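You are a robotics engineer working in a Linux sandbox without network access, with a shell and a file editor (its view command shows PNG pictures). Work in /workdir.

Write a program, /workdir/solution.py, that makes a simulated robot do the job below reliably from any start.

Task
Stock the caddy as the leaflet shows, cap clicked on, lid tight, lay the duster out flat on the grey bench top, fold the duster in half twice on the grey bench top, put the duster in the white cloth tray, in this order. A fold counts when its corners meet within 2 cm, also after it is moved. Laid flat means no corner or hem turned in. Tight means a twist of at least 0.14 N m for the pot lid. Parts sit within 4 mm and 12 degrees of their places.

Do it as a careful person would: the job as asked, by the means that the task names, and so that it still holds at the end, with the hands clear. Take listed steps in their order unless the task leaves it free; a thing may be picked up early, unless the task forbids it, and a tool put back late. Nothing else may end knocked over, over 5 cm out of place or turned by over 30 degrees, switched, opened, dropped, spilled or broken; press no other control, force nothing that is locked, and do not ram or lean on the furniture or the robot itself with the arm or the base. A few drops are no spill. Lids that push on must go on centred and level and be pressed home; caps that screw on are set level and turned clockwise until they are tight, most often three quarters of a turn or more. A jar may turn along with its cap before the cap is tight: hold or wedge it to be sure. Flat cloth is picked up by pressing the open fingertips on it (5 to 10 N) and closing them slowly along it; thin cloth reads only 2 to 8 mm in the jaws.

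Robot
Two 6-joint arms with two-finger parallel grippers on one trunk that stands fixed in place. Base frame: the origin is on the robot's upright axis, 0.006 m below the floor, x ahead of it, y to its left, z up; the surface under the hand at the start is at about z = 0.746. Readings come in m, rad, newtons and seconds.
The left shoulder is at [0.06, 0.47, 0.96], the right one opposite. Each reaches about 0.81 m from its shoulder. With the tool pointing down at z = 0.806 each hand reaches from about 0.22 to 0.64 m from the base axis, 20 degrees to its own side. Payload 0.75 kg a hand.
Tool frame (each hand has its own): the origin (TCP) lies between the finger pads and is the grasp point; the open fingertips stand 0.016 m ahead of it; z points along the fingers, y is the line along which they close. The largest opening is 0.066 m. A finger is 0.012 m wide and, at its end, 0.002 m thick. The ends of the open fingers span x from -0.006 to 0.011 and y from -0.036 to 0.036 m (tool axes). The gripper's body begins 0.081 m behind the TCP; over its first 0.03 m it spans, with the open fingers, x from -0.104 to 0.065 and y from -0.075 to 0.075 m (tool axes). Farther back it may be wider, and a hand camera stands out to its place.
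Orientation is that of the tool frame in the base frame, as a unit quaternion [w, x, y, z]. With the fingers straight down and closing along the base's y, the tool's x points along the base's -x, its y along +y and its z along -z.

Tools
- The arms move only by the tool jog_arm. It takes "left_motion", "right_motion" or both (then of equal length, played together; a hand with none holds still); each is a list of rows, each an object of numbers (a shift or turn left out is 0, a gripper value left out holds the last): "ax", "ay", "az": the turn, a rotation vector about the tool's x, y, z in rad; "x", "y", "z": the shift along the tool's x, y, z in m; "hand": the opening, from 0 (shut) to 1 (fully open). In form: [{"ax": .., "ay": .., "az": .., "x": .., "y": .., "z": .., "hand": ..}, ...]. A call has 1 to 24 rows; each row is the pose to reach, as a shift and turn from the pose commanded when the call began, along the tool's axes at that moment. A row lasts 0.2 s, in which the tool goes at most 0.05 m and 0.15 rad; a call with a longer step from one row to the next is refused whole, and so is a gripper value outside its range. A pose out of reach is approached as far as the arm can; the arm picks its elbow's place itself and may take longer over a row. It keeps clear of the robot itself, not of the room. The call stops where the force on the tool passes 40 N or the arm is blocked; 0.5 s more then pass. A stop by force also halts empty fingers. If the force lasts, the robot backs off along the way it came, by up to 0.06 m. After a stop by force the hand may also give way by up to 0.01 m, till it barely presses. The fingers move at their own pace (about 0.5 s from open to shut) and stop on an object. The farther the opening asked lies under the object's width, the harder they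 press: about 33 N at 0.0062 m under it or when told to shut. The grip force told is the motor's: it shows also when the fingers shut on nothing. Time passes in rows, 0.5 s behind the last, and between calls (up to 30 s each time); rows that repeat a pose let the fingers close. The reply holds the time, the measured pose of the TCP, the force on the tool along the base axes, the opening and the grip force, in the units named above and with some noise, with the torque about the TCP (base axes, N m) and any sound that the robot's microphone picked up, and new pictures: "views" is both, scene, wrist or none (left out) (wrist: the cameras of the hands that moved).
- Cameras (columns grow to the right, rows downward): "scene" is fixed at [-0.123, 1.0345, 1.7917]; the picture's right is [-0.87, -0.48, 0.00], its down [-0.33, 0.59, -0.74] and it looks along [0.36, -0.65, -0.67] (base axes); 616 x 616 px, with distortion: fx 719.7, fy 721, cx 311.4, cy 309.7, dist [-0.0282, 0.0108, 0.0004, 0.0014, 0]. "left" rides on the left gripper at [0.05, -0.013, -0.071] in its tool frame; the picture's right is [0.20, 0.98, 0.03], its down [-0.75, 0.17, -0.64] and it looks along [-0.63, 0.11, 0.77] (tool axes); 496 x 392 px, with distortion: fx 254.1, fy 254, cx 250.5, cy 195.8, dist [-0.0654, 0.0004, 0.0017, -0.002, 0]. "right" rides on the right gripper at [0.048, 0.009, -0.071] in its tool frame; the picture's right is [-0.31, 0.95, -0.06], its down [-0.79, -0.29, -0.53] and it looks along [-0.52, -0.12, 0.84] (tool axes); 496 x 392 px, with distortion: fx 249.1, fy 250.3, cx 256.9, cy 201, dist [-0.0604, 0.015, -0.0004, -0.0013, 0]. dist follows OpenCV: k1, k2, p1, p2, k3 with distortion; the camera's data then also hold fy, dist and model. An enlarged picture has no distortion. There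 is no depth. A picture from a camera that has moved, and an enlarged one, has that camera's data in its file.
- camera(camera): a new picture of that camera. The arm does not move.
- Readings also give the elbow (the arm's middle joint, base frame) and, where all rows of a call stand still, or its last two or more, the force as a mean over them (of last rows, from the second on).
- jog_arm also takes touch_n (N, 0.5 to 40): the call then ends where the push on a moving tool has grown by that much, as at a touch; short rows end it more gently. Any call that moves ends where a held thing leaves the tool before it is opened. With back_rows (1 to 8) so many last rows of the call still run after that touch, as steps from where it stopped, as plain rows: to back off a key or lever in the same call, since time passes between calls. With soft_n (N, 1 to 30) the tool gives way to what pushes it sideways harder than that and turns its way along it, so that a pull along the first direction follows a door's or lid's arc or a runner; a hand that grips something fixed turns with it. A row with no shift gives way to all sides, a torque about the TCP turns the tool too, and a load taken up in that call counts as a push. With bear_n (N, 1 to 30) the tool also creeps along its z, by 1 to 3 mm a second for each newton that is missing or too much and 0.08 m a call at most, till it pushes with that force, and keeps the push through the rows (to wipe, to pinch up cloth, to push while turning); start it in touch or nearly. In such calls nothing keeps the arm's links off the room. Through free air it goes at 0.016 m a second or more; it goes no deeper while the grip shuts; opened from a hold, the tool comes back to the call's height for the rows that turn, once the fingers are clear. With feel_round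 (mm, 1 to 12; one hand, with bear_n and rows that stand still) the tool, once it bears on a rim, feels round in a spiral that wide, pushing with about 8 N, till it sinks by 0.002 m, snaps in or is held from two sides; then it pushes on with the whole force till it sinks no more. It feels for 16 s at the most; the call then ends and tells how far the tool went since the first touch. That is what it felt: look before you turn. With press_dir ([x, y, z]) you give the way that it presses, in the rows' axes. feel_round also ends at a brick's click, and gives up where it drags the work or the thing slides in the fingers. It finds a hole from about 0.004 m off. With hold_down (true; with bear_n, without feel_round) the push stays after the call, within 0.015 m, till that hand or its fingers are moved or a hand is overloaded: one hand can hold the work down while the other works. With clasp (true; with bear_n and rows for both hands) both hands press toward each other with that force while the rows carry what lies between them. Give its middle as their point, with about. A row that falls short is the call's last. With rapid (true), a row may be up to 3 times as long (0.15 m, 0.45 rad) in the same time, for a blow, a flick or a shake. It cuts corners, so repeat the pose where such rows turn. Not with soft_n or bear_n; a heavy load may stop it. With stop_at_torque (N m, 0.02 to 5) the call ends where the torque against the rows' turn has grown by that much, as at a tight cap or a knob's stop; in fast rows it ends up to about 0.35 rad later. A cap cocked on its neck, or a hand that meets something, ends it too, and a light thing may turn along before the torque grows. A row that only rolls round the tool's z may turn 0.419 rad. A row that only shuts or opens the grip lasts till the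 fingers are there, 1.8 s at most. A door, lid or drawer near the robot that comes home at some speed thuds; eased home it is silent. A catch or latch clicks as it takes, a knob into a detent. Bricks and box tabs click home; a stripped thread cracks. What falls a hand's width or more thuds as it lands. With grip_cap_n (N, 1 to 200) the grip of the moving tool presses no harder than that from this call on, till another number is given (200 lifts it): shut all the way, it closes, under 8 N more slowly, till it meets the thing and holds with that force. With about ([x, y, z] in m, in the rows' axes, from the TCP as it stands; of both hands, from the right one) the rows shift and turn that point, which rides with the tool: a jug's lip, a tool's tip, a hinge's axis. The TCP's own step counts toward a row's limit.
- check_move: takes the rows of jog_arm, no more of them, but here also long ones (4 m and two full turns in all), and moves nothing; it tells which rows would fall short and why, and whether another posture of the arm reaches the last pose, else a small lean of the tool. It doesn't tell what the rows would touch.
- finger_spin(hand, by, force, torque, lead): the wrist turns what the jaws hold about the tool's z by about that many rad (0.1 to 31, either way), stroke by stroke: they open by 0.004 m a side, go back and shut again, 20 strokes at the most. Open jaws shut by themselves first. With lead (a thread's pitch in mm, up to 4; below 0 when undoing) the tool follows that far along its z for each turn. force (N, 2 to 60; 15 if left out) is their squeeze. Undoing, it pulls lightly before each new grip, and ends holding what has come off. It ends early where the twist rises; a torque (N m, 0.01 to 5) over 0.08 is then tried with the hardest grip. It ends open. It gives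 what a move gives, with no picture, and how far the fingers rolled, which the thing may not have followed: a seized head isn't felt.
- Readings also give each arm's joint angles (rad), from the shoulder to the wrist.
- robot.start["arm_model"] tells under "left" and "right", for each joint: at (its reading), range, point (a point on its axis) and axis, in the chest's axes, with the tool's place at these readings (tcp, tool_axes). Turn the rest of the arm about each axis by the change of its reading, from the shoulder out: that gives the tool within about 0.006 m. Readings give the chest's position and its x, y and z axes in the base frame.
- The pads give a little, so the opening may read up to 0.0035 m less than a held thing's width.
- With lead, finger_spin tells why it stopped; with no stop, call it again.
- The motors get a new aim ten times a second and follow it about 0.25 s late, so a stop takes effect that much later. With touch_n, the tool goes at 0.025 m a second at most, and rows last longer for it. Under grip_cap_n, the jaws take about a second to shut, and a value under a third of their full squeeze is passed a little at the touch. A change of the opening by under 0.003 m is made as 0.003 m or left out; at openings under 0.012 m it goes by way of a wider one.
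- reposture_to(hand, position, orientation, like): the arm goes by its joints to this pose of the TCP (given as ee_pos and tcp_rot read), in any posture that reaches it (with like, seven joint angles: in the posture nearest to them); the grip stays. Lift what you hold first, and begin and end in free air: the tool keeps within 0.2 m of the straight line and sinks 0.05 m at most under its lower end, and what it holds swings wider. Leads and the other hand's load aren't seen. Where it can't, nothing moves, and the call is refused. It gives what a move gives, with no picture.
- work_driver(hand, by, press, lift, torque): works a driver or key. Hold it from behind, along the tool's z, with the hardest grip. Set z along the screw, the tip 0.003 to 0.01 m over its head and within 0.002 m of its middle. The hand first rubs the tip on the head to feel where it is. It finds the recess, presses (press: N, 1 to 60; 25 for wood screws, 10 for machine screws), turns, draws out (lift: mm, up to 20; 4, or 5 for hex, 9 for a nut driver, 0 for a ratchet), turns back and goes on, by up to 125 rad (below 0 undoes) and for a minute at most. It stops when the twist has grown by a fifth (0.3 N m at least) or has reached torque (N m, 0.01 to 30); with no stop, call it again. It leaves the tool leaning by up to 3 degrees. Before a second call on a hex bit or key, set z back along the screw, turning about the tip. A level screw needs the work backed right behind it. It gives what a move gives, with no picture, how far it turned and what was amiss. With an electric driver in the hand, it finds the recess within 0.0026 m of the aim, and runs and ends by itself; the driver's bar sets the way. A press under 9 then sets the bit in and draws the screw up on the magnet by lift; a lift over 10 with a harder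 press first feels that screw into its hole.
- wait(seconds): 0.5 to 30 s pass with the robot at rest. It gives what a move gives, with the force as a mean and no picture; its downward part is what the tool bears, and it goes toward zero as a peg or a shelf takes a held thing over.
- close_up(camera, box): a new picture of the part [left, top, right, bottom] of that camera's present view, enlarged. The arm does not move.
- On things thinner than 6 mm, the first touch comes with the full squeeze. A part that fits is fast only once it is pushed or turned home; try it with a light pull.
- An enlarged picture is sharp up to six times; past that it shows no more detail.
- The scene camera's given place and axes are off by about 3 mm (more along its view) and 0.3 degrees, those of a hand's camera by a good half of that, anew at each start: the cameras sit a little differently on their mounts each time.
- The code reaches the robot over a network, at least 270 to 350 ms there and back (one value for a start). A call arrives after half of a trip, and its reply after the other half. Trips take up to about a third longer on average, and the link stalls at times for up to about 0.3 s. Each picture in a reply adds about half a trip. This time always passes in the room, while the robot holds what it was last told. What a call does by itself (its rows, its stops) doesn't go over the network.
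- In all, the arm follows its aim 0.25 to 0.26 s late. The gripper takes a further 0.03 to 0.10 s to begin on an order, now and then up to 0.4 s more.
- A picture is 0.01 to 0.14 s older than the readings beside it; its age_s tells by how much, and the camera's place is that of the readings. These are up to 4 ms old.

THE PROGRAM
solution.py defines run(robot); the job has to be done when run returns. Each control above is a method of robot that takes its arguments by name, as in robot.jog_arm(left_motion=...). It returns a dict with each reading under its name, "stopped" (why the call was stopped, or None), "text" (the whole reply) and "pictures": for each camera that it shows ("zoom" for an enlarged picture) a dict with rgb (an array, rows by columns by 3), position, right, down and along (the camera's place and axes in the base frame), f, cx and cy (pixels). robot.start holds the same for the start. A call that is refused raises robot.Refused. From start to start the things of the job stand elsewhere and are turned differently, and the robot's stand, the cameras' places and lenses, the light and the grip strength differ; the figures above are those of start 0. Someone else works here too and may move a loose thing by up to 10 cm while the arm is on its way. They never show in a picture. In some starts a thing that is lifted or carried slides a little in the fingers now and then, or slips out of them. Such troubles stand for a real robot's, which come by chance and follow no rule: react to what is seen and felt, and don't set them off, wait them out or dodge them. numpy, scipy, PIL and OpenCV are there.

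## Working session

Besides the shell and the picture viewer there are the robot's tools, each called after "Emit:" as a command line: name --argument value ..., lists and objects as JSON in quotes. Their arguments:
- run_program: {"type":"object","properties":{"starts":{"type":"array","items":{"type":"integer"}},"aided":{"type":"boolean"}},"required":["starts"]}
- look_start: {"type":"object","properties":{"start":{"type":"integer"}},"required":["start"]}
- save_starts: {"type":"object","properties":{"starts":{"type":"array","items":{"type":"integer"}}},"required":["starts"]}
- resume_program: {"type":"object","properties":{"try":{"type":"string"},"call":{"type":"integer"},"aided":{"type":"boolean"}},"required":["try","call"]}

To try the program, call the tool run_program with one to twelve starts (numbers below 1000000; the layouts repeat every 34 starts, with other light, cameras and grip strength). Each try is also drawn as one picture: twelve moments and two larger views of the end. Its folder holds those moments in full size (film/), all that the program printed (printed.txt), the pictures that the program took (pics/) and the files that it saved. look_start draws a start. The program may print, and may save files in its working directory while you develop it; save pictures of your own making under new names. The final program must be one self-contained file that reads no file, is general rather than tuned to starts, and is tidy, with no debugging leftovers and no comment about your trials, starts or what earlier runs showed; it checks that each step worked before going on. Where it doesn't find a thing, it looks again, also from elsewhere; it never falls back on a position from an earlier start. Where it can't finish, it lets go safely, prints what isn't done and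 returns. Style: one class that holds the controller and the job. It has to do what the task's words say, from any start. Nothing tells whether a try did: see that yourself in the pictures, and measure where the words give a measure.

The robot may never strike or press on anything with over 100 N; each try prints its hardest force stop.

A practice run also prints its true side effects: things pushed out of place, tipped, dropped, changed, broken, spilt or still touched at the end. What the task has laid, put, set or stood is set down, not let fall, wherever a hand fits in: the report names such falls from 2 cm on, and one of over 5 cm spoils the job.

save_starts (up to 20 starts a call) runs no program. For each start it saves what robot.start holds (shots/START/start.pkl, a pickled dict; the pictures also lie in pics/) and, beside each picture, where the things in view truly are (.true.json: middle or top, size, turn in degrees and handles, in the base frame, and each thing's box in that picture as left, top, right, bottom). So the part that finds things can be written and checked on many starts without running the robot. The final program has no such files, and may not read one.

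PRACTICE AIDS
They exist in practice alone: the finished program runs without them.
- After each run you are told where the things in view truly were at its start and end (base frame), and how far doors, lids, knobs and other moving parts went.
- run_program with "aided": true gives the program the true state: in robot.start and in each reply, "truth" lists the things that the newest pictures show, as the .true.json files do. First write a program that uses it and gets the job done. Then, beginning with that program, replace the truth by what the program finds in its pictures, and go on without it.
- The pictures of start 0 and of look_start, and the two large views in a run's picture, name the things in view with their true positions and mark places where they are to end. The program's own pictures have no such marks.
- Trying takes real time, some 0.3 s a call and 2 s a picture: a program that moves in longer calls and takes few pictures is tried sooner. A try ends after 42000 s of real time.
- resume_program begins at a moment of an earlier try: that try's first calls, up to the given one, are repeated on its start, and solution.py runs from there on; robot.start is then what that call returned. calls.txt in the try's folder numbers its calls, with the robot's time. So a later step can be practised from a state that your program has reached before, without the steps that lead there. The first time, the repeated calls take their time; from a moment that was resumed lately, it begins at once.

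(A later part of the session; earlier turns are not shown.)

```bash
cd /workdir && C=7 W=280 tmp/g.sh 072 073 | grep -v '^\[492' | tail -40
```

```text
VARIANT o=.007,L=0,sl=.027,sr=.018,f=7.,P=[(.22,.142,0),(.15,.117,0),(.1,.087,0),(.04,.04,0),(0,.012,0)]
[504 981.0] cloth area 0.497 sides [355. 137. 357. 134.] dent 4 | (0.5, 17) [[606, 65, 5], [255, 51, 6], [253, 60, 0], [607, 74, 1]] ('GAP', [9, 11, 351, 354, 353, 352])
[512 998.8] pinch left 0.066 7.0 0.0042 [ 0.7 -0.7  7.3] [ 0.92 -1.25  5.77] [440.18  40.02] lean 0.56
[512 998.8] pinch right 0.066 7.0 0.0036 [4.3 4.8 7.3] [2.04 3.31 6.99] [447.01 -53.29] lean 0.56
[513 998.8]    SNAP pinched [[564, 73, 3], [281, 47, 6], [275, 54, 0], [587, 62, 1]] [0.0042, 0.0036] [5, 6]
[515 1003.8]    SNAP hanging [[566, 71, 50], [545, 59, 12], [532, 42, 0], [566, 46, 19]] [0.004, 0.0036] [173, 176]
[517 1008.0]    SNAP drag [[481, 75, 9], [489, 74, 0], [531, 47, 2], [506, 56, 5]] [0.004, 0.0036] [87, 85]
[519 1011.3]    SNAP down [[422, 71, 11], [440, 73, 0], [471, 50, 1], [445, 54, 10]] [0.004, 0.0036] [16, 14]
[525 1028.5] cloth area 0.268 sides [203. 139. 185. 139.] dent 24 | (0.28, 27) [[423, 72, 10], [441, 73, 0], [472, 50, 1], [446, 54, 9]] ('GAP', [29, 38, 20, 27, 54, 21])
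[526 1028.5]    SNAP end [[423, 72, 10], [441, 73, 0], [472, 50, 1], [446, 54, 9]] [0.0659, 0.0659] [309, 294]
VARIANT o=.007,L=0,sl=.027,sr=.018,f=7.,P=[(.235,.142,0),(.185,.11,0),(.14,.07,0),(.09,.025,0),(0,.012,0)]
[504 981.0] cloth area 0.496 sides [356. 136. 358. 135.] dent 5 | (0.5, 16) [[607, 65, 4], [255, 55, 6], [253, 64, 0], [608, 74, 1]] ('GAP', [9, 11, 352, 355, 354, 353])
[512 1003.3] pinch left 0.066 7.0 0.0038 [ 5.5 -5.4 -1.3] [ 0.19 -3.87  6.27] [440.72  41.02] lean 0.56
[512 1003.3] pinch right 0.066 7.0 0.0069 [3.4 4.7 7.6] [0.7  3.51 6.96] [446.07 -51.23] lean 0.56
[513 1003.3]    SNAP pinched [[569, 71, 5], [286, 56, 6], [283, 65, 0], [572, 76, 1]] [0.0038, 0.0069] [6, 6]
[515 1008.4]    SNAP hanging [[565, 71, 47], [533, 62, 16], [538, 71, 12], [558, 73, 41]] [0.0038, 0.0027] [176, 177]
[517 1012.1]    SNAP drag [[533, 81, 13], [536, 45, 0], [552, 68, 0], [536, 83, 8]] [0.0038, 0.0027] [68, 66]
[519 1015.8]    SNAP down [[426, 90, 12], [437, 60, 0], [446, 80, 0], [429, 93, 7]] [0.0038, 0.0032] [15, 16]
[525 1028.5] cloth area 0.246 sides [172. 135. 171. 148.] dent 15 | (0.26, 26) [[427, 90, 12], [438, 59, 0], [447, 80, 0], [431, 93, 8]] ('GAP', [6, 22, 35, 22, 25, 35])
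[526 1028.5]    SNAP end [[427, 90, 12], [438, 59, 0], [447, 80, 0], [431, 93, 8]] [0.0659, 0.0657] [309, 293]
```

View /workdir/tmp/o.png

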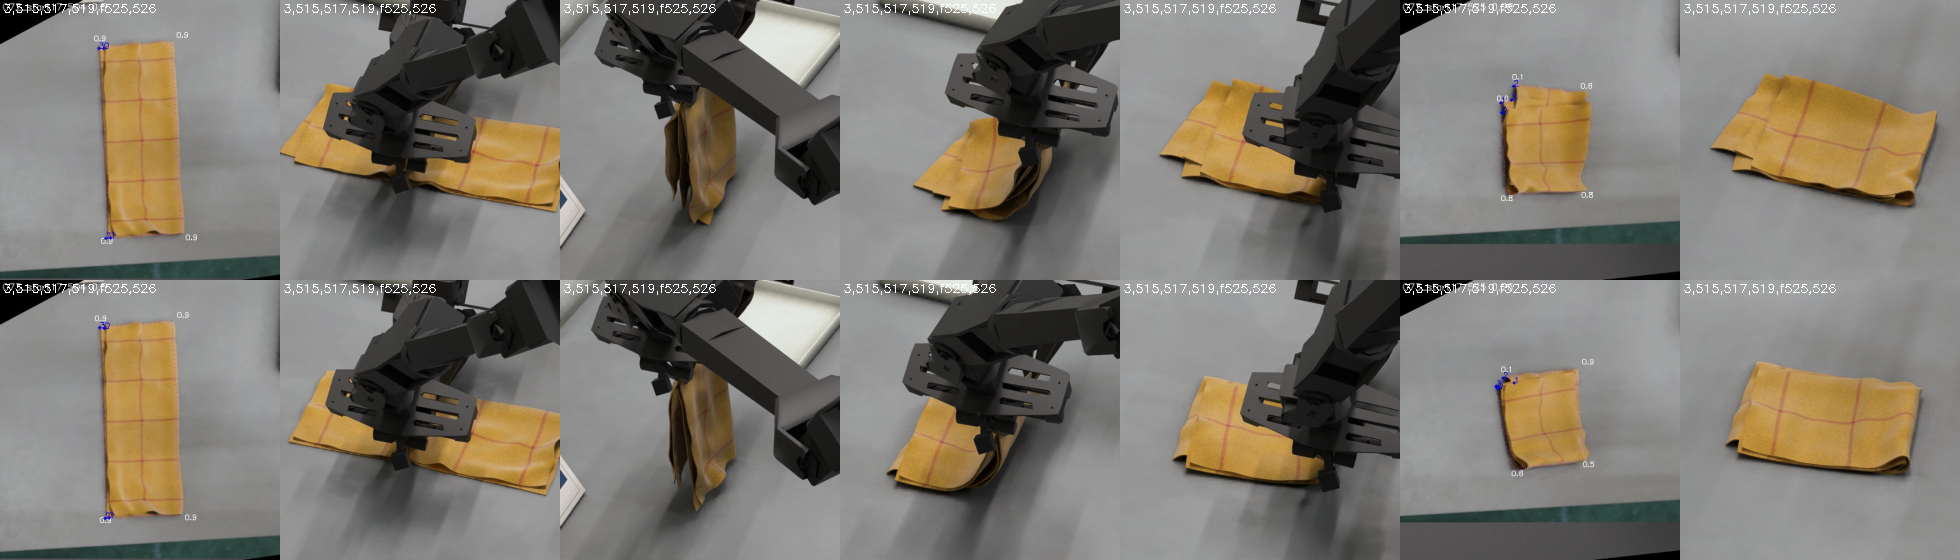

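```bash
cd /workdir && cat > tmp/w8.py <<'EOF'
STATE='/workdir/runs/062_start17/state_488_fold1.pkl'
def side_hold(h,F,a,flip):
    n=SENSE[h]*EY;z=unit(n-V['psi']*EX);y=flip*UP
    return F[:3,:3]@about_y(a)@turn(-SENSE[h]*(np.pi/2-.8)*np.cos(a)*EX)@np.column_stack([np.cross(y,z),y,z])
def fold(j, rim):
    F=j.frame_of(rim, EX);R=F[:3,:3];box=rim_box(rim);out=-R[:,0]
    C={h:box[((box-F[:3,3])@R@[-1,-SENSE[h],0]).argmax()] for h in HANDS}
    h='left';w=.066;t=j.stance(h,C[h]+SENSE[h]*.024*R[:,1]+(.005-w)*out,out,[pose(np.eye(3),w/2*out)])[1]
    t2=j.take_aim({h:t},rim)[h];M=t2@inverse(t);F=M@F;C={k:carry(M,c) for k,c in C.items()}
    tl={h:pose(turn(.06*np.cross(UP,out))@t2[:3,:3],t2[:3,3]+.003*UP)};ways={h:out}
    j.touch_down(j.raised(tl,.002,ways,w/2),w);j.stroke(tl,np.r_[w,w,np.linspace(w,V['w'],5),V['w']],3.,ways);j.snap('arch',C[h]);j.note(j.force(h))
    j.sweep([j.raised(tl,.05,ways,V['w']/2)],.012,touching=False);j.snap('arch2',C[h])
    ins={'left':V['il'],'right':V['ir']};dep={'left':V['dl'],'right':V['dr']};back={'left':V['il']-V['cl'],'right':0}
    def at(a,flips,drag=0,o=0,up=0):
        r={}
        for h in HANDS:
            s=(1-np.cos(a))/2;x=ins[h]+s*(.354-2*ins[h]+back[h]-drag)
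            r[h]=pose(side_hold(h,F,a,flips[h]),C[h]+x*R[:,0]+SENSE[h]*(dep[h]-o)*R[:,1]+(.002+.010*s+up)*UP)
        return r
    flips={}
    for h in HANDS:
        sc={f:min(joint_room(j.posture(h,at(a,dict.fromkeys(HANDS,f),.05,0,.14*np.sin(a))[h]@pose(np.eye(3),-TIPS))) for a in np.linspace(0,np.pi,12)) for f in (-1,1)}
        flips[h]=max(sc,key=sc.get);j.note(h,sc)
    st=at(0,flips);ups={h:flips[h]*st[h][:3,1] for h in HANDS};W=.03
    j.hover_over(j.raised(at(0,flips,0,.05,.05),0,ups,W/2),W)
    j.sweep([j.raised(at(0,flips,0,.038,.008),0,ups,W/2)],.015,touching=False)
    for h in HANDS: j.look(h);j.note(' SNAP ')
    j.sweep([j.raised(at(0,flips,0,.03,0),0,ups,W/2),j.raised(st,0,ups,W/2)],.006);j.snap('in',C['left'])
    j.stroke(st,np.r_[np.linspace(W,0,6),0],0.,ups);j.snap('shut',C['left'])
    for h in HANDS: j.look(h);j.note(' SNAP ')
    D=V['drag'];A=np.linspace(0,np.pi,13)[1:];H=V['H']
    j.sweep([at(a,flips,D,0,H*np.sin(a)) for a in A[:6]],.014);j.snap('mid',F[:3,3],(.3,.2,.15))
    own=np.array(j.own())/1000;D=.354-(own[own[:,2]<.03].mean(0)-C['left'])@R[:,0];j.note('drag',D)
    j.sweep([at(a,flips,D,0,V['H2']*np.sin(a)) for a in A[6:]],.014);j.snap('down',F[:3,3]+.08*EX,(.25,.2,.03))
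    j.play({h:[j.aim[h]]*3 for h in HANDS},dict.fromkeys(HANDS,.014))
    j.sweep([at(np.pi,flips,D,.035,.004),at(np.pi,flips,D+.03,.07,.07)],.012,touching=False)
    j.place["duster"] = shifted(F, (.09-D)*R[:,0])
def experiment(j):
    V.update(next_variant())
    rim=j.see_duster()
    j.swivel(rim,j.frame_of(rim,EY),pose(about_z(-.04),[.43,.0,j.level]));j.mark('turned')
    fold(j,j.see_duster())
    j.see_duster();j.snap('end',j.place['duster'][:3,3],(.2,.2,.02));j.mark('fold2')
EOF
cat > tmp/queue.txt <<'EOF'
w=.042,psi=.25,il=.04,cl=.03,ir=.025,dl=.024,dr=.014,drag=.06,H=.17,H2=.11
EOF
python build.py tmp/w8.py
```

```text
(no output)
```

Emit:
resume_program --try "062_start17" --call 488 --aided true

```text
start 17: the program ran to its end; ended at 1041 s after 46 calls; force stops 0; side effects: none; picture: runs/074_start17/film.png
truly, at the start (base frame, m): care caddy middle [0.447, 0.421, 0.752], turned -176.0 degrees; spray can middle [0.344, 0.3, 0.787], turned -62.0 degrees; grease pot middle [0.417, 0.064, 0.763], turned -90.0 degrees; oil bottle middle [0.582, 0.212, 0.787], turned -16.0 degrees; wire brush middle [0.379, -0.407, 0.75], turned -100.0 degrees; brass rod middle [0.337, -0.397, 0.753], turned -137.0 degrees; polishing stone middle [0.29, -0.384, 0.749], turned -136.0 degrees; can cap middle [0.518, 0.177, 0.75], turned -3.0 degrees; pot lid middle [0.34, -0.014, 0.743], turned 128.0 degrees; duster middle [0.508, -0.099, 0.755], its own corners [[0.42, -0.053, 0.737], [0.438, -0.172, 0.737], [0.585, -0.078, 0.737], [0.544, 0.025, 0.737]], 28% lying open; grey bench top top [0.559, -0.054, 0.737], turned -87.0 degrees; white cloth tray top [0.609, -0.384, 0.741], turned -95.0 degrees; cloth tray middle [0.609, -0.384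, 0.749], turned -95.0 degrees; tool rest middle [0.337, -0.456, 0.743], turned -137.0 degrees
truly, at the end (base frame, m): care caddy middle [0.447, 0.422, 0.752], turned -177.0 degrees; spray can middle [0.511, 0.407, 0.794], turned -41.0 degrees; grease pot middle [0.389, 0.399, 0.77], turned 146.0 degrees; oil bottle middle [0.453, 0.404, 0.794], turned 2.0 degrees; wire brush middle [0.509, 0.456, 0.799], turned -177.0 degrees; brass rod middle [0.45, 0.453, 0.799], turned 21.0 degrees; polishing stone middle [0.386, 0.45, 0.794], turned 93.0 degrees; can cap middle [0.511, 0.407, 0.838], turned 19.0 degrees; pot lid middle [0.389, 0.399, 0.793], turned -70.0 degrees; duster middle [0.508, 0.031, 0.742], its own corners [[0.583, 0.099, 0.742], [0.582, 0.091, 0.759], [0.582, 0.098, 0.762], [0.587, 0.102, 0.738]], 26% lying open; grey bench top top [0.559, -0.054, 0.737], turned -87.0 degrees; white cloth tray top [0.609, -0.384, 0.741], turned -95.0 degrees; cloth tray middle [0.609, -0.384, 0.749], turned -95.0 degrees; tool rest middle [0.337, -0.456, 0.743], turned -137.0 degrees
```

```bash
cd /workdir && C=5 W=380 tmp/g.sh 074 | grep -v '^\[492' | tail -40
```

```text
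VARIANT w=.042,psi=.25,il=.04,cl=.03,ir=.025,dl=.024,dr=.014,drag=.06,H=.17,H2=.11
[504 981.0] cloth area 0.496 sides [358. 135. 355. 136.] dent 4 | (0.51, 17) [[609, 63, 4], [258, 64, 6], [256, 74, 0], [611, 71, 1]] ('GAP', [8, 11, 351, 355, 353, 353])
[511 996.6]    SNAP arch [[606, 64, 4], [275, 63, 4], [272, 72, 2], [608, 73, 1]] [0.0405, 0.0657] [1, 293]
[511 996.6] [-3.   4.6  1.7]
[513 999.3]    SNAP arch2 [[606, 64, 4], [259, 64, 4], [259, 74, 0], [608, 73, 1]] [0.0405, 0.0657] [50, 293]
[513 999.3] left {-1: np.float64(0.13290839444699), 1: np.float64(-0.23085382725167625)}
[513 999.3] right {-1: np.float64(-0.30518172884590467), 1: np.float64(0.1689194109929475)}
[516 1006.0]  SNAP 
[517 1006.0]  SNAP 
[519 1009.6]    SNAP in [[606, 64, 4], [264, 62, 2], [271, 71, 0], [608, 73, 1]] [0.0304, 0.0296] [13, 14]
[521 1012.3]    SNAP shut [[604, 61, 5], [263, 54, 0], [260, 51, 0], [605, 69, 1]] [0.0023, 0.0071] [7, 6]
[522 1012.3]  SNAP 
[523 1012.3]  SNAP 
[525 1018.4]    SNAP mid [[580, 62, 5], [383, 45, 198], [369, 31, 186], [582, 69, 1]] [0.0021, 0.0023] [174, 175]
[525 1018.4] drag 0.0306
[527 1023.7]    SNAP down [[580, 64, 5], [560, 24, 30], [561, 2, 20], [583, 70, 1]] [0.0021, 0.0025] [12, 14]
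[533 1039.5] cloth area 0.25 sides [176. 140. 175. 139.] dent 6 | (0.26, 26) [[580, 99, 5], [579, 91, 22], [579, 98, 25], [584, 102, 1]] ('GAP', [6, 7, 18, 24, 20, 24])
[534 1039.5]    SNAP end [[580, 99, 5], [579, 91, 22], [579, 98, 25], [584, 102, 1]] [0.0657, 0.0659] [305, 303]
```

View /workdir/tmp/o.png

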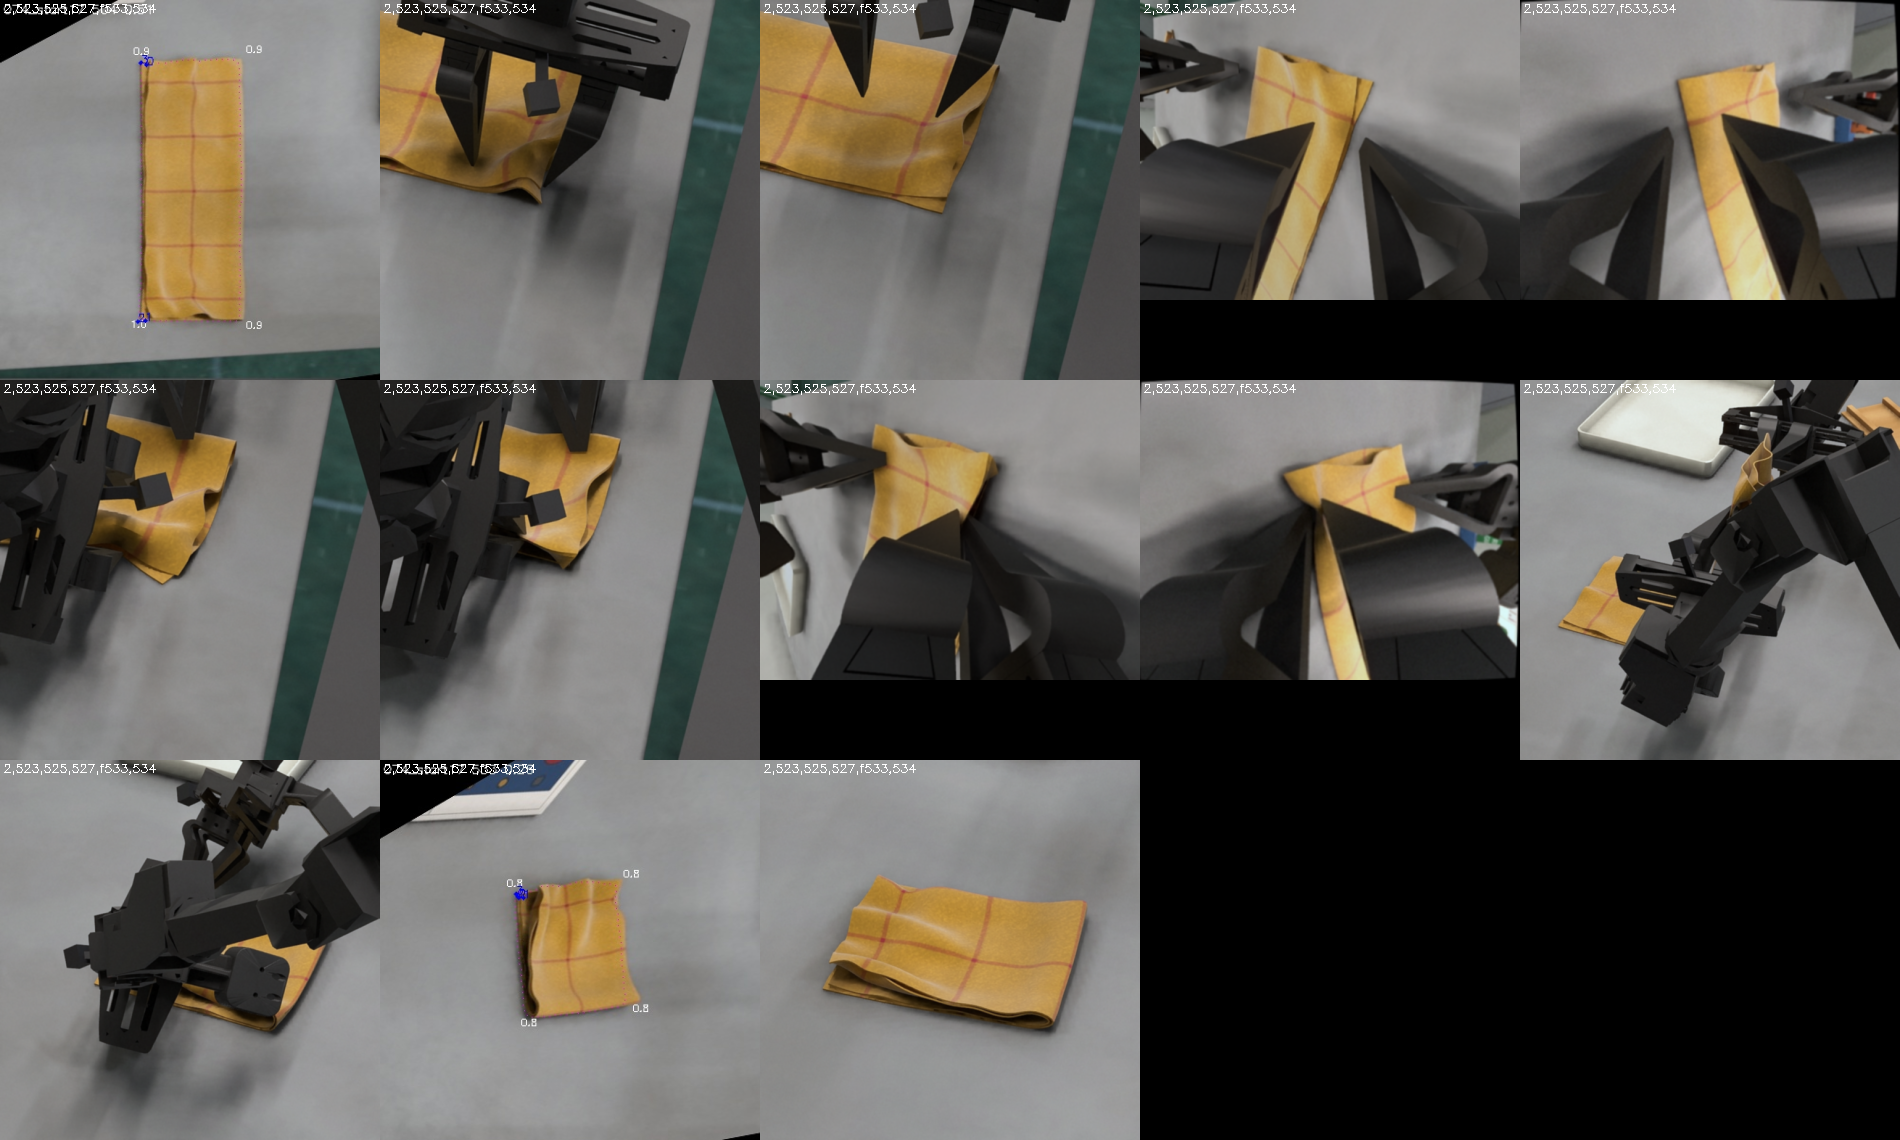

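```bash
cd /workdir && python - <<'EOF'
s=open('tmp/w8.py').read()
a=s.index("    h='left';w=.066");b=s.index("    ins={'left'")
s=s[:a]+"""    h='right';w=.066;t=j.stance(h,C['left']-V['ay']*R[:,1]+(.005-w)*out,out,[pose(np.eye(3),w/2*out)],pose(R,C['left']-(V['ay']-.02)*R[:,1]))[1]
    t2=j.take_aim({h:t},rim)[h];M=t2@inverse(t);F=M@F;C={k:carry(M,c) for k,c in C.items()}
    tl={h:pose(turn(.06*np.cross(UP,out))@t2[:3,:3],t2[:3,3]+.003*UP)};ways={h:out}
    j.touch_down(j.raised(tl,.002,ways,w/2),w);j.stroke(tl,np.r_[w,w,np.linspace(w,V['w'],5),V['w']],3.,ways);j.snap('arch',C['left']);j.note(j.force(h),(j.tips(h)[:3,3]-C['left'])*1000)
"""+s[b:]
a=s.index("    j.hover_over(j.raised(at(0,flips,0,.05");b=s.index("    D=V['drag']")
s=s[:a]+"""    for h in HANDS:
        one=lambda d:{h:d[h]}
        g=j.raised(at(0,flips,0,.05,.05),0,ups,W/2)[h]
        if h=='right':
            j.stroke(tl,np.linspace(V['w'],.05,3),0.,ways);j.sweep([j.raised(tl,.03,{h:.025*out-.02*R[:,1]}),j.raised(tl,.07,{h:.025*out-.12*R[:,1]})],touching=False)
        j.follow({h:j.route(h,j.posture(h,g@pose(np.eye(3),-TIPS)))},{h:W})
        j.sweep([one(j.raised(at(0,flips,0,.038,.008),0,ups,W/2))],.015,touching=False)
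        j.sweep([one(j.raised(at(0,flips,0,.03,0),0,ups,W/2)),one(j.raised(st,0,ups,W/2))],.006);j.look(h);j.note(' SNAP ',j.own())
        j.stroke(one(st),np.r_[np.linspace(W,0,6),0],0.,ups);j.look(h);j.note(' SNAP ',j.own(),j.width(h))
"""+s[b:]
s=s.replace("W=.03\n","W=.028\n")
open('tmp/w9.py','w').write(s)
EOF
cat > tmp/queue.txt <<'EOF'
w=.036,ay=.042,psi=.25,il=.043,cl=.03,ir=.025,dl=.022,dr=.014,drag=.06,H=.17,H2=.11
EOF
python build.py tmp/w9.py
```

```text
(no output)
```

Emit:
resume_program --try "062_start17" --call 488 --aided true

```text
start 17: the program ran to its end; ended at 1053 s after 48 calls; force stops 0; side effects: none; picture: runs/075_start17/film.png
truly, at the start (base frame, m): care caddy middle [0.447, 0.421, 0.752], turned -176.0 degrees; spray can middle [0.344, 0.3, 0.787], turned -62.0 degrees; grease pot middle [0.417, 0.064, 0.763], turned -90.0 degrees; oil bottle middle [0.582, 0.212, 0.787], turned -16.0 degrees; wire brush middle [0.379, -0.407, 0.75], turned -100.0 degrees; brass rod middle [0.337, -0.397, 0.753], turned -137.0 degrees; polishing stone middle [0.29, -0.384, 0.749], turned -136.0 degrees; can cap middle [0.518, 0.177, 0.75], turned -3.0 degrees; pot lid middle [0.34, -0.014, 0.743], turned 128.0 degrees; duster middle [0.508, -0.099, 0.755], its own corners [[0.42, -0.053, 0.737], [0.438, -0.172, 0.737], [0.585, -0.078, 0.737], [0.544, 0.025, 0.737]], 28% lying open; grey bench top top [0.559, -0.054, 0.737], turned -87.0 degrees; white cloth tray top [0.609, -0.384, 0.741], turned -95.0 degrees; cloth tray middle [0.609, -0.384, 0.749], turned -95.0 degrees; tool rest middle [0.337, -0.456, 0.743], turned -137.0 degrees
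truly, at the end (base frame, m): care caddy middle [0.447, 0.422, 0.752], turned -177.0 degrees; spray can middle [0.511, 0.407, 0.794], turned -41.0 degrees; grease pot middle [0.389, 0.399, 0.77], turned 146.0 degrees; oil bottle middle [0.453, 0.404, 0.794], turned 2.0 degrees; wire brush middle [0.509, 0.456, 0.799], turned -177.0 degrees; brass rod middle [0.45, 0.453, 0.799], turned 21.0 degrees; polishing stone middle [0.386, 0.45, 0.794], turned 93.0 degrees; can cap middle [0.511, 0.407, 0.838], turned 19.0 degrees; pot lid middle [0.389, 0.399, 0.793], turned -70.0 degrees; duster middle [0.514, 0.027, 0.741], its own corners [[0.592, 0.088, 0.743], [0.589, 0.099, 0.752], [0.589, 0.093, 0.753], [0.595, 0.09, 0.738]], 27% lying open; grey bench top top [0.559, -0.054, 0.737], turned -87.0 degrees; white cloth tray top [0.609, -0.384, 0.741], turned -95.0 degrees; cloth tray middle [0.609, -0.384, 0.749], turned -95.0 degrees; tool rest middle [0.337, -0.456, 0.743], turned -137.0 degrees
```

```bash
cd /workdir && C=5 W=380 tmp/g.sh 075 | grep -v '^\[492' | tail -40
```

```text
VARIANT w=.036,ay=.042,psi=.25,il=.043,cl=.03,ir=.025,dl=.022,dr=.014,drag=.06,H=.17,H2=.11
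[504 981.0] cloth area 0.497 sides [358. 136. 355. 137.] dent 5 | (0.51, 17) [[609, 63, 4], [258, 64, 6], [256, 74, 0], [610, 72, 1]] ('GAP', [9, 11, 351, 354, 353, 352])
[510 992.6]    SNAP arch [[605, 64, 4], [263, 66, 5], [260, 75, 0], [606, 72, 1]] [0.0657, 0.0351] [307, 5]
[510 992.6] [-7.  -2.9 10.6] [ 29.71 -36.69   5.73]
[510 992.6] left {-1: np.float64(0.13696750035851712), 1: np.float64(-0.230836036616207)}
[510 992.6] right {-1: np.float64(-0.302377827477331), 1: np.float64(0.16276402894471298)}
[515 1007.0]  SNAP  [[605, 64, 4], [270, 68, 2], [277, 72, 0], [606, 72, 1]]
[517 1010.2]  SNAP  [[605, 64, 4], [271, 65, 9], [273, 61, 6], [606, 72, 1]] 0.0027
[523 1023.0]  SNAP  [[605, 64, 4], [269, 65, 5], [271, 59, 4], [606, 72, 1]]
[525 1025.7]  SNAP  [[605, 64, 4], [269, 65, 5], [271, 59, 4], [606, 72, 1]] 0.0027
[527 1030.8]    SNAP mid [[590, 64, 4], [390, 60, 199], [387, 49, 192], [592, 72, 1]] [0.0021, 0.0025] [174, 175]
[527 1030.8] drag 0.0206
[529 1036.1]    SNAP down [[590, 64, 5], [582, 46, 32], [574, 25, 23], [592, 72, 1]] [0.0021, 0.0023] [12, 10]
[535 1051.6] cloth area 0.249 sides [176. 140. 178. 135.] dent 10 | (0.27, 26) [[589, 88, 6], [586, 99, 15], [586, 93, 16], [592, 90, 1]] ('GAP', [6, 6, 14, 16, 11, 17])
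[536 1051.6]    SNAP end [[589, 88, 6], [586, 99, 15], [586, 93, 16], [592, 90, 1]] [0.0659, 0.0659] [306, 307]
```

View /workdir/tmp/o.png

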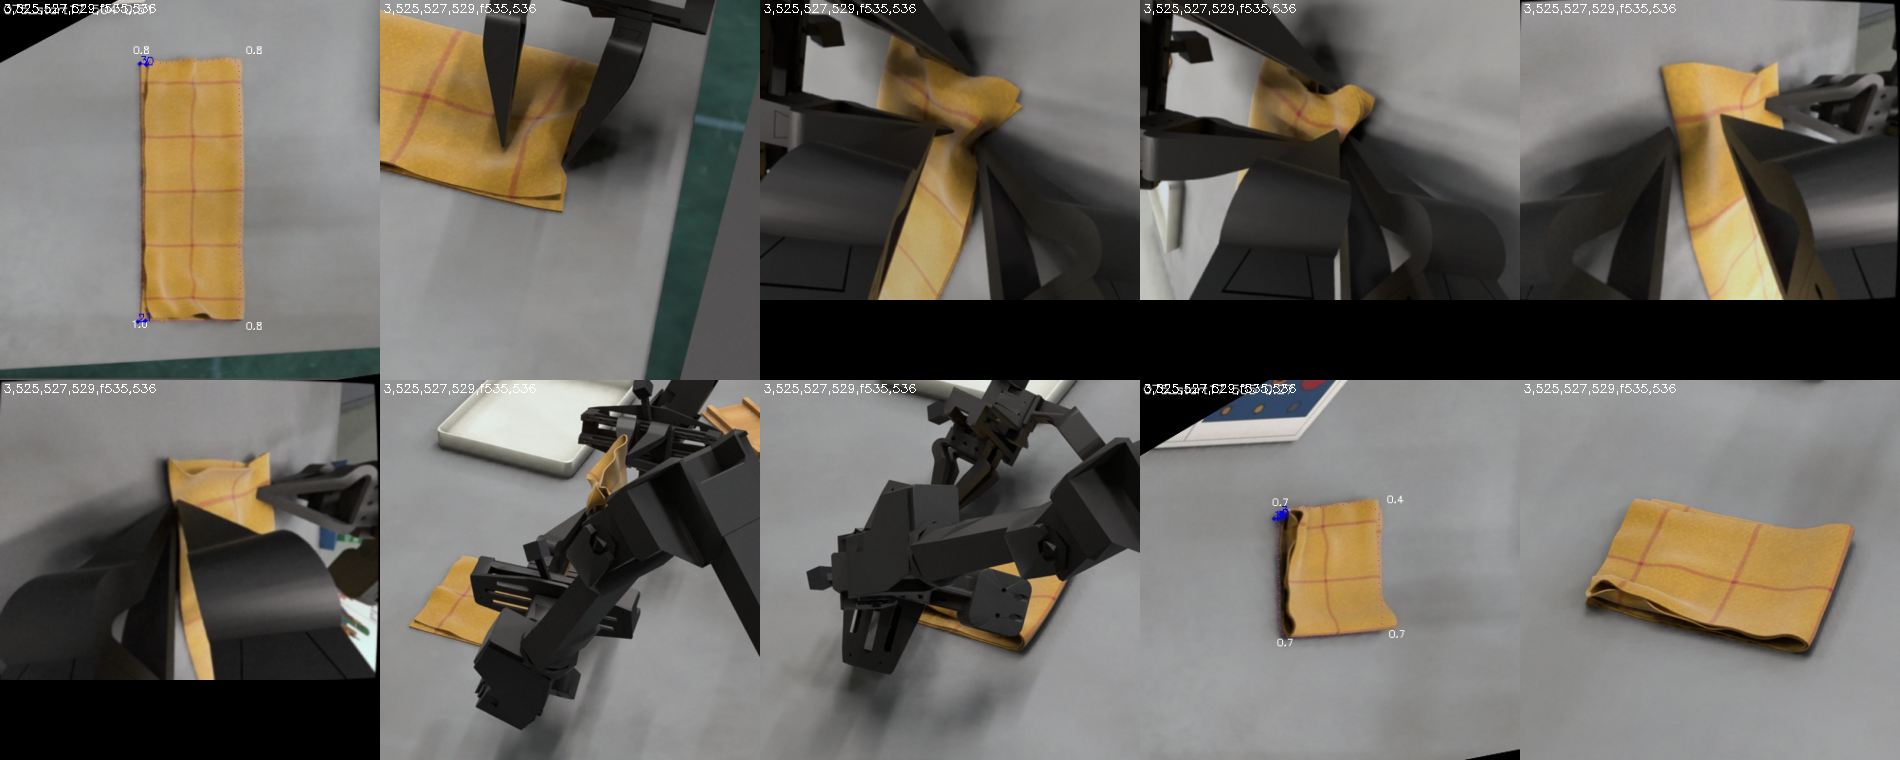

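```bash
cd /workdir && cat tmp/a.py; cat dev/util.py; ls shots | head -50 | tr '\n' ' '; python dev/show.py bench_margin resting_posture hidden arm_spine look outlook hover fit_pose
```

```text
from lay import *
import time
for s in range(34):
    j=layout(s)
    if 'caddy' not in j.place or j.bench is None: continue
    c=j.place['caddy'];sh0=[0*UP]
    j.tow_caddy=lambda nm,sh,*a:(j.move_caddy(shifted(j.place["caddy"],sh)),sh0.append(sh),print("   by",nm,end=" "));j.clear_site()
    R=even_ring(carry(j.site,box_corners(DUSTER_SIZE)[:4]),.01)
    print(s,c[:2,3].round(2),round(np.degrees(bearing(c[:,0]))),'tow',sh0[-1][:2].round(2),'site',j.site[:2,3].round(2),round(bearing(j.site[:,0]),1),{n[0]:int(1000*distance_to(n,j.place[n],R).min()) for n in ('caddy','tray','rest')})
import sys,glob,json,pickle;sys.path[:0]=['/workdir/dev','/workdir/tmp']
from lib import *
from mont import mont
def views(run):
    """call number -> (view loader, log entry)"""
    run=sorted(glob.glob(f'/workdir/runs/{run}*'),key=len)[0];log=pickle.load(open(run+'/log.pkl','rb'))
    fs=sorted(glob.glob(run+'/pics/*.png'),key=lambda f:int(f.split('/')[-1].split('_')[0]));ls=[l for l in log if l['control'] in('camera','close_up')]
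    fs=fs[len(fs)-len(ls):]
    return {l['n']:(f,l) for f,l in zip(fs,ls)}
def load(e):
    f,l=e;p=json.load(open(f[:-3]+'json'));p['rgb']=cv2.imread(f)[...,::-1];return make_view(p,l['frame'],l['grey'])
def state(run,name=''):
    run=sorted(glob.glob(f'/workdir/runs/{run}*'),key=len)[0];f=sorted(glob.glob(f'{run}/state_*{name}.pkl'),key=lambda f:int(f.split('state_')[1].split('_')[0]))[-1]
    j=Dev.__new__(Dev);j.__dict__.update(pickle.load(open(f,'rb')));j.note=print;return j
def bgr(im): return (im*150).clip(0,255).astype(np.uint8)[...,::-1].copy()
def topdown(v,c,half=.25,cell=.001): return bgr(sample(v['image'],project(v,level_grid(np.array(c),half,cell)[::-1,::-1].transpose(1,0,2))))
0 1 10 11 12 13 14 15 16 17 18 19 2 20 21 22 23 24 25 26 27 28 29 3 30 31 32 33 4 5 51 54 6 7 8 85 88 9     def bench_margin(self, spots):
        """How far places lie inside the bench's edges."""
        x, y, _ = np.moveaxis(carry(inverse(self.bench), spots), -1, 0)
        return np.minimum(-outside_box(x, y, BENCH_SIZE) - 0.01, spots[..., 0] - PLATFORM_EDGE - 0.04)
    def resting_posture(self, hand, points=None, away_from=None):
        """A raised posture near the present one that hides little and leaves room for the other arm."""
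        options = []
        for inward, reach in itertools.product(np.arange(-1.75, 0.6, 0.25), (0.22, 0.34, 0.46)):
            way = SENSE[hand] * inward
            q = backward(hand, pose(pointing_down(way), SHOULDER[hand] + reach * heading(way) + 0.11 * UP))
            cost = 0.02 * np.abs(q - self.q[hand])[:3].sum()
            if points is not None:
                cost += self.hidden(hand, q, points)
            if away_from is not None:
                spine = self.arm_spine(hand, q)
                cost += 20 * max(0.0, 0.2 - (length(spine[:, None, :3] - away_from).min(1) - spine[:, 3]).min())
            options.append((cost, q))
        return min(options, key=lambda option: option[0])[1]
    def hidden(self, hand, q, points):
        """The share of some points that an arm would hide from the scene camera."""
        spine = self.arm_spine(hand, q)
        gaps = segment_gap(spine[:, None, :3], self.scene_frame[:3, 3], np.asarray(points)[None])
        return (gaps < spine[:, 3:]).any(0).mean()
    def arm_spine(self, hand, q):
        """Points along an arm, with the radius that it has there."""
        elbow, tool = arm_frames(hand, q + self.zero[hand])
        wrist, body = carry(tool, [[0, 0, -HAND_LENGTH], [-0.02, 0, -0.1]])
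        links = [(SHOULDER[hand] - 0.12 * UP, elbow, 0.06), (elbow, wrist, 0.055), (wrist, body, 0.09),
                 (body, tool[:3, 3], 0.045)]
        return np.vstack([np.c_[np.linspace(a, b, 7), np.full(7, radius)] for a, b, radius in links])
    def look(self, camera, points=None, margin=6):
        """A new view of a camera: all of it, or enlarged on some points."""
        if points is None:
            picture = self.call("camera", camera=camera)["pictures"][camera]
        else:
            size = np.array(self.wide[camera]["rgb"].shape[1::-1])
            pixels = np.clip(self.wide_pixels(camera, points), 0, size)
            half = np.clip(np.ptp(pixels, axis=0) / 2 + margin, size / 12, size / 2 - 1)
            middle = np.clip((pixels.min(0) + pixels.max(0)) / 2, half, size - 1 - half)
            box = [int(value) for value in np.r_[middle - half, middle + half]]
            picture = self.call("close_up", camera=camera, box=box)["pictures"]["zoom"]
        grey = self.grey[camera, points is not None]
        if camera == "scene":
            return make_view(picture, self.scene_frame, grey)
        tool = camera_pose(picture) @ inverse(self.told_mount[camera])
        self.q[camera] = self.sharpen(camera, self.q[camera], tool)
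        return make_view(picture, self.camera_frame(camera), grey)
    def outlook(self, hand, target, distance, yaw=0.0):
        """A posture from which a hand's camera sees a place as nearly from above as the arm allows, or None."""
        way = bearing(target - SHOULDER[hand])
        for lean in np.arange(0, 1.3, 0.1):
            q = self.posture(hand, self.viewing_pose(hand, target, pointing_down(way + yaw, lean, way),
                                                     distance * (1 + 0.4 * lean)))
            if joint_room(q) > 0.05 and self.clearance(hand, q) > 0.03:
                return q
        return None
    def hover(self, hand, target, distance, yaw=0.0):
        q = self.outlook(hand, target, distance, yaw)
        if q is not None:
            self.travel(hand, q, OPENING)
        return q is not None
def fit_pose(views, outline, start, spread, reaches, pivot=(0.0, 0.0, 0.0), noise=0.001):
    """Fit a thing's pose to its edges in some views.

    spread tells how far the pose may be from start: three turns about the pivot
    and three shifts, in the thing's own axes.  Gives the pose, for each view the
    share of the outline that was found, and the information matrix.
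    """
    six, spread = np.zeros(6), np.maximum(spread, 1e-6)
    to_pivot = pose(np.eye(3), pivot)
    frame, shares, information = start, [0.0] * len(views), np.eye(6)
    for reach in reaches:
        traces = []
        for index, view in enumerate(views):
            edges = outline(carry(inverse(frame), view["eye"]))
            if edges:
                traces.append((index, view, *trace_edges(view, frame, edges, reach)))
        for _ in range(4):
            information, pull = np.diag(spread ** -2.0), -six / spread ** 2
            for index, view, local, planes, weight in traces:
                error = ((carry(frame, local) - view["eye"]) * planes).sum(1)
                pixel = length(frame[:3, 3] - view["eye"]) / view["lens"][0, 0]
                shares[index] = np.mean((weight > 0.3) & (np.abs(error) < 0.0005 + 0.7 * pixel))
                weight = weight / (1 + (error / (0.3 * reach + 0.3 * pixel)) ** 2) ** 2 / noise ** 2
                normals = planes @ frame[:3, :3]
                rates = np.hstack([np.cross(local - pivot, normals), normals])
                information += rates.T @ (rates * weight[:, None])
                pull -= rates.T @ (weight * error)
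            six = six + np.linalg.solve(information, pull)
            frame = start @ to_pivot @ nudge(six) @ inverse(to_pivot)
    return frame, np.array(shares), information
```

```bash
cd /workdir && cat tmp/lay.py | head -40; cat > tmp/b.py <<'EOF'
from lay import *
T=[]
for s in range(34):
    j=layout(s)
    im=np.full((220,330,3),255,np.uint8);P=lambda p:np.c_[165-np.atleast_2d(p)[:,1]*240,235-np.atleast_2d(p)[:,0]*240].astype(np.int32)
    def D(F,size,col,t=1): cv2.polylines(im,[P(carry(F,box_corners(size)[:4]))],True,col,t)
    if j.bench is not None: D(j.bench,(*BENCH_SIZE,0),(150,150,150))
    if 'caddy' in j.place and j.bench is not None:
        D(j.place['caddy'],CADDY_SIZE,(255,200,150))
        j.tow_caddy=lambda nm,sh,*a:j.move_caddy(shifted(j.place["caddy"],sh));j.clear_site();D(j.place['caddy'],CADDY_SIZE,(255,0,0));D(j.site,DUSTER_SIZE,(0,180,255))
    for n,c in(('tray',(0,0,0)),('rest',(0,90,160))):
        if n in j.place: D(j.place[n],BOXES[n],c)
    if 'leaflet' in j.place: D(j.place['leaflet'],(.42,.004,0),(0,150,0),2)
    for h in HANDS: cv2.circle(im,tuple(P(SHOULDER[h])[0]),int(.57*240),(200,200,255))
    cv2.putText(im,str(s),(3,15),0,.5,(0,0,0));T.append(im)
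T+=[T[0]*0]*2;cv2.imwrite('tmp/o.png',np.vstack([np.hstack(T[i:i+6]) for i in range(0,36,6)]))
EOF
cd tmp && sed -i "s#'tmp/o.png'#'/workdir/tmp/o.png'#" b.py && cd .. && python tmp/b.py 2>&1 | tail -3
```

```text
from dev.util import *
def layout(s):
    D={}
    for g in glob.glob(f'/workdir/shots/{s}/pics/*.true.json'):
        U=json.load(open(g));U=U if isinstance(U,list) else U.get('things');D.update({t['name']:t for t in U})
    class R: start=pickle.load(open(f'/workdir/shots/{s}/start.pkl','rb'))
    j=Dev(R);j.note=lambda *a:0;j.D=D;j.level=D['care caddy']['centre'][2]-.015 if 'care caddy' in D else .74
    for n,t in (('caddy','care caddy'),('tray','cloth tray'),('tray','white cloth tray'),('rest','tool rest'),('leaflet','leaflet'),('duster','duster'),('bench','grey bench top')):
        if t in D and n not in j.place:
            p=np.array(D[t]['centre'] if 'centre' in D[t] else D[t]['top'],float);p[2]=j.level;Q=about_z(np.radians(D[t].get('yaw',0)))
            if n=='leaflet':p=p-Q@[0,.085,0]
            j.place[n]=pose(Q,p)
    if 'rest' not in j.place: j.place['rest']=pose(np.eye(3),flat(D['brass rod']['centre'])+j.level*UP)
    j.bench=j.place.pop('bench',None);j.seated=list(SEATS)
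    if 'caddy' in j.place: j.move_caddy(j.place['caddy'])
    return j
def plot(j,extra=(),S=300):
    im=np.full((int(.85*S),int(1.3*S),3),60,np.uint8);P=lambda p:np.round(np.c_[(.65-p[:,1])*S,(.9-p[:,0])*S]).astype(np.int32)
    if j.bench is not None: cv2.fillPoly(im,[P(carry(j.bench,box_corners((*BENCH_SIZE,0)))[:4])],(150,150,150))
    for n,c in (('caddy',(200,80,0)),('tray',(255,255,255)),('rest',(80,130,190)),('leaflet',(200,220,220))):
        if n in j.place: cv2.fillPoly(im,[P(j.extent(n)[:4])],c)
    if 'duster' in j.place: cv2.circle(im,tuple(P(j.place['duster'][None,:3,3])[0].tolist()),int(.1*S),(0,200,230),1)
    for h in HANDS: cv2.circle(im,tuple(P(SHOULDER[h][None])[0].tolist()),int(.7*S),(0,0,0),1)
    for e in extra: cv2.polylines(im,[P(np.array(e))],True,(0,0,255),1)
    return im
if __name__=='__main__':
    ims=[]
    for s in range(34):
        j=layout(s)
        if s==0:print(list(j.D),j.D.get('grey bench top'))
        im=plot(j,S=230);cv2.putText(im,str(s),(3,14),0,.5,(0,255,255));ims.append(im)
    mont(ims,'tmp/o.png',6)
```

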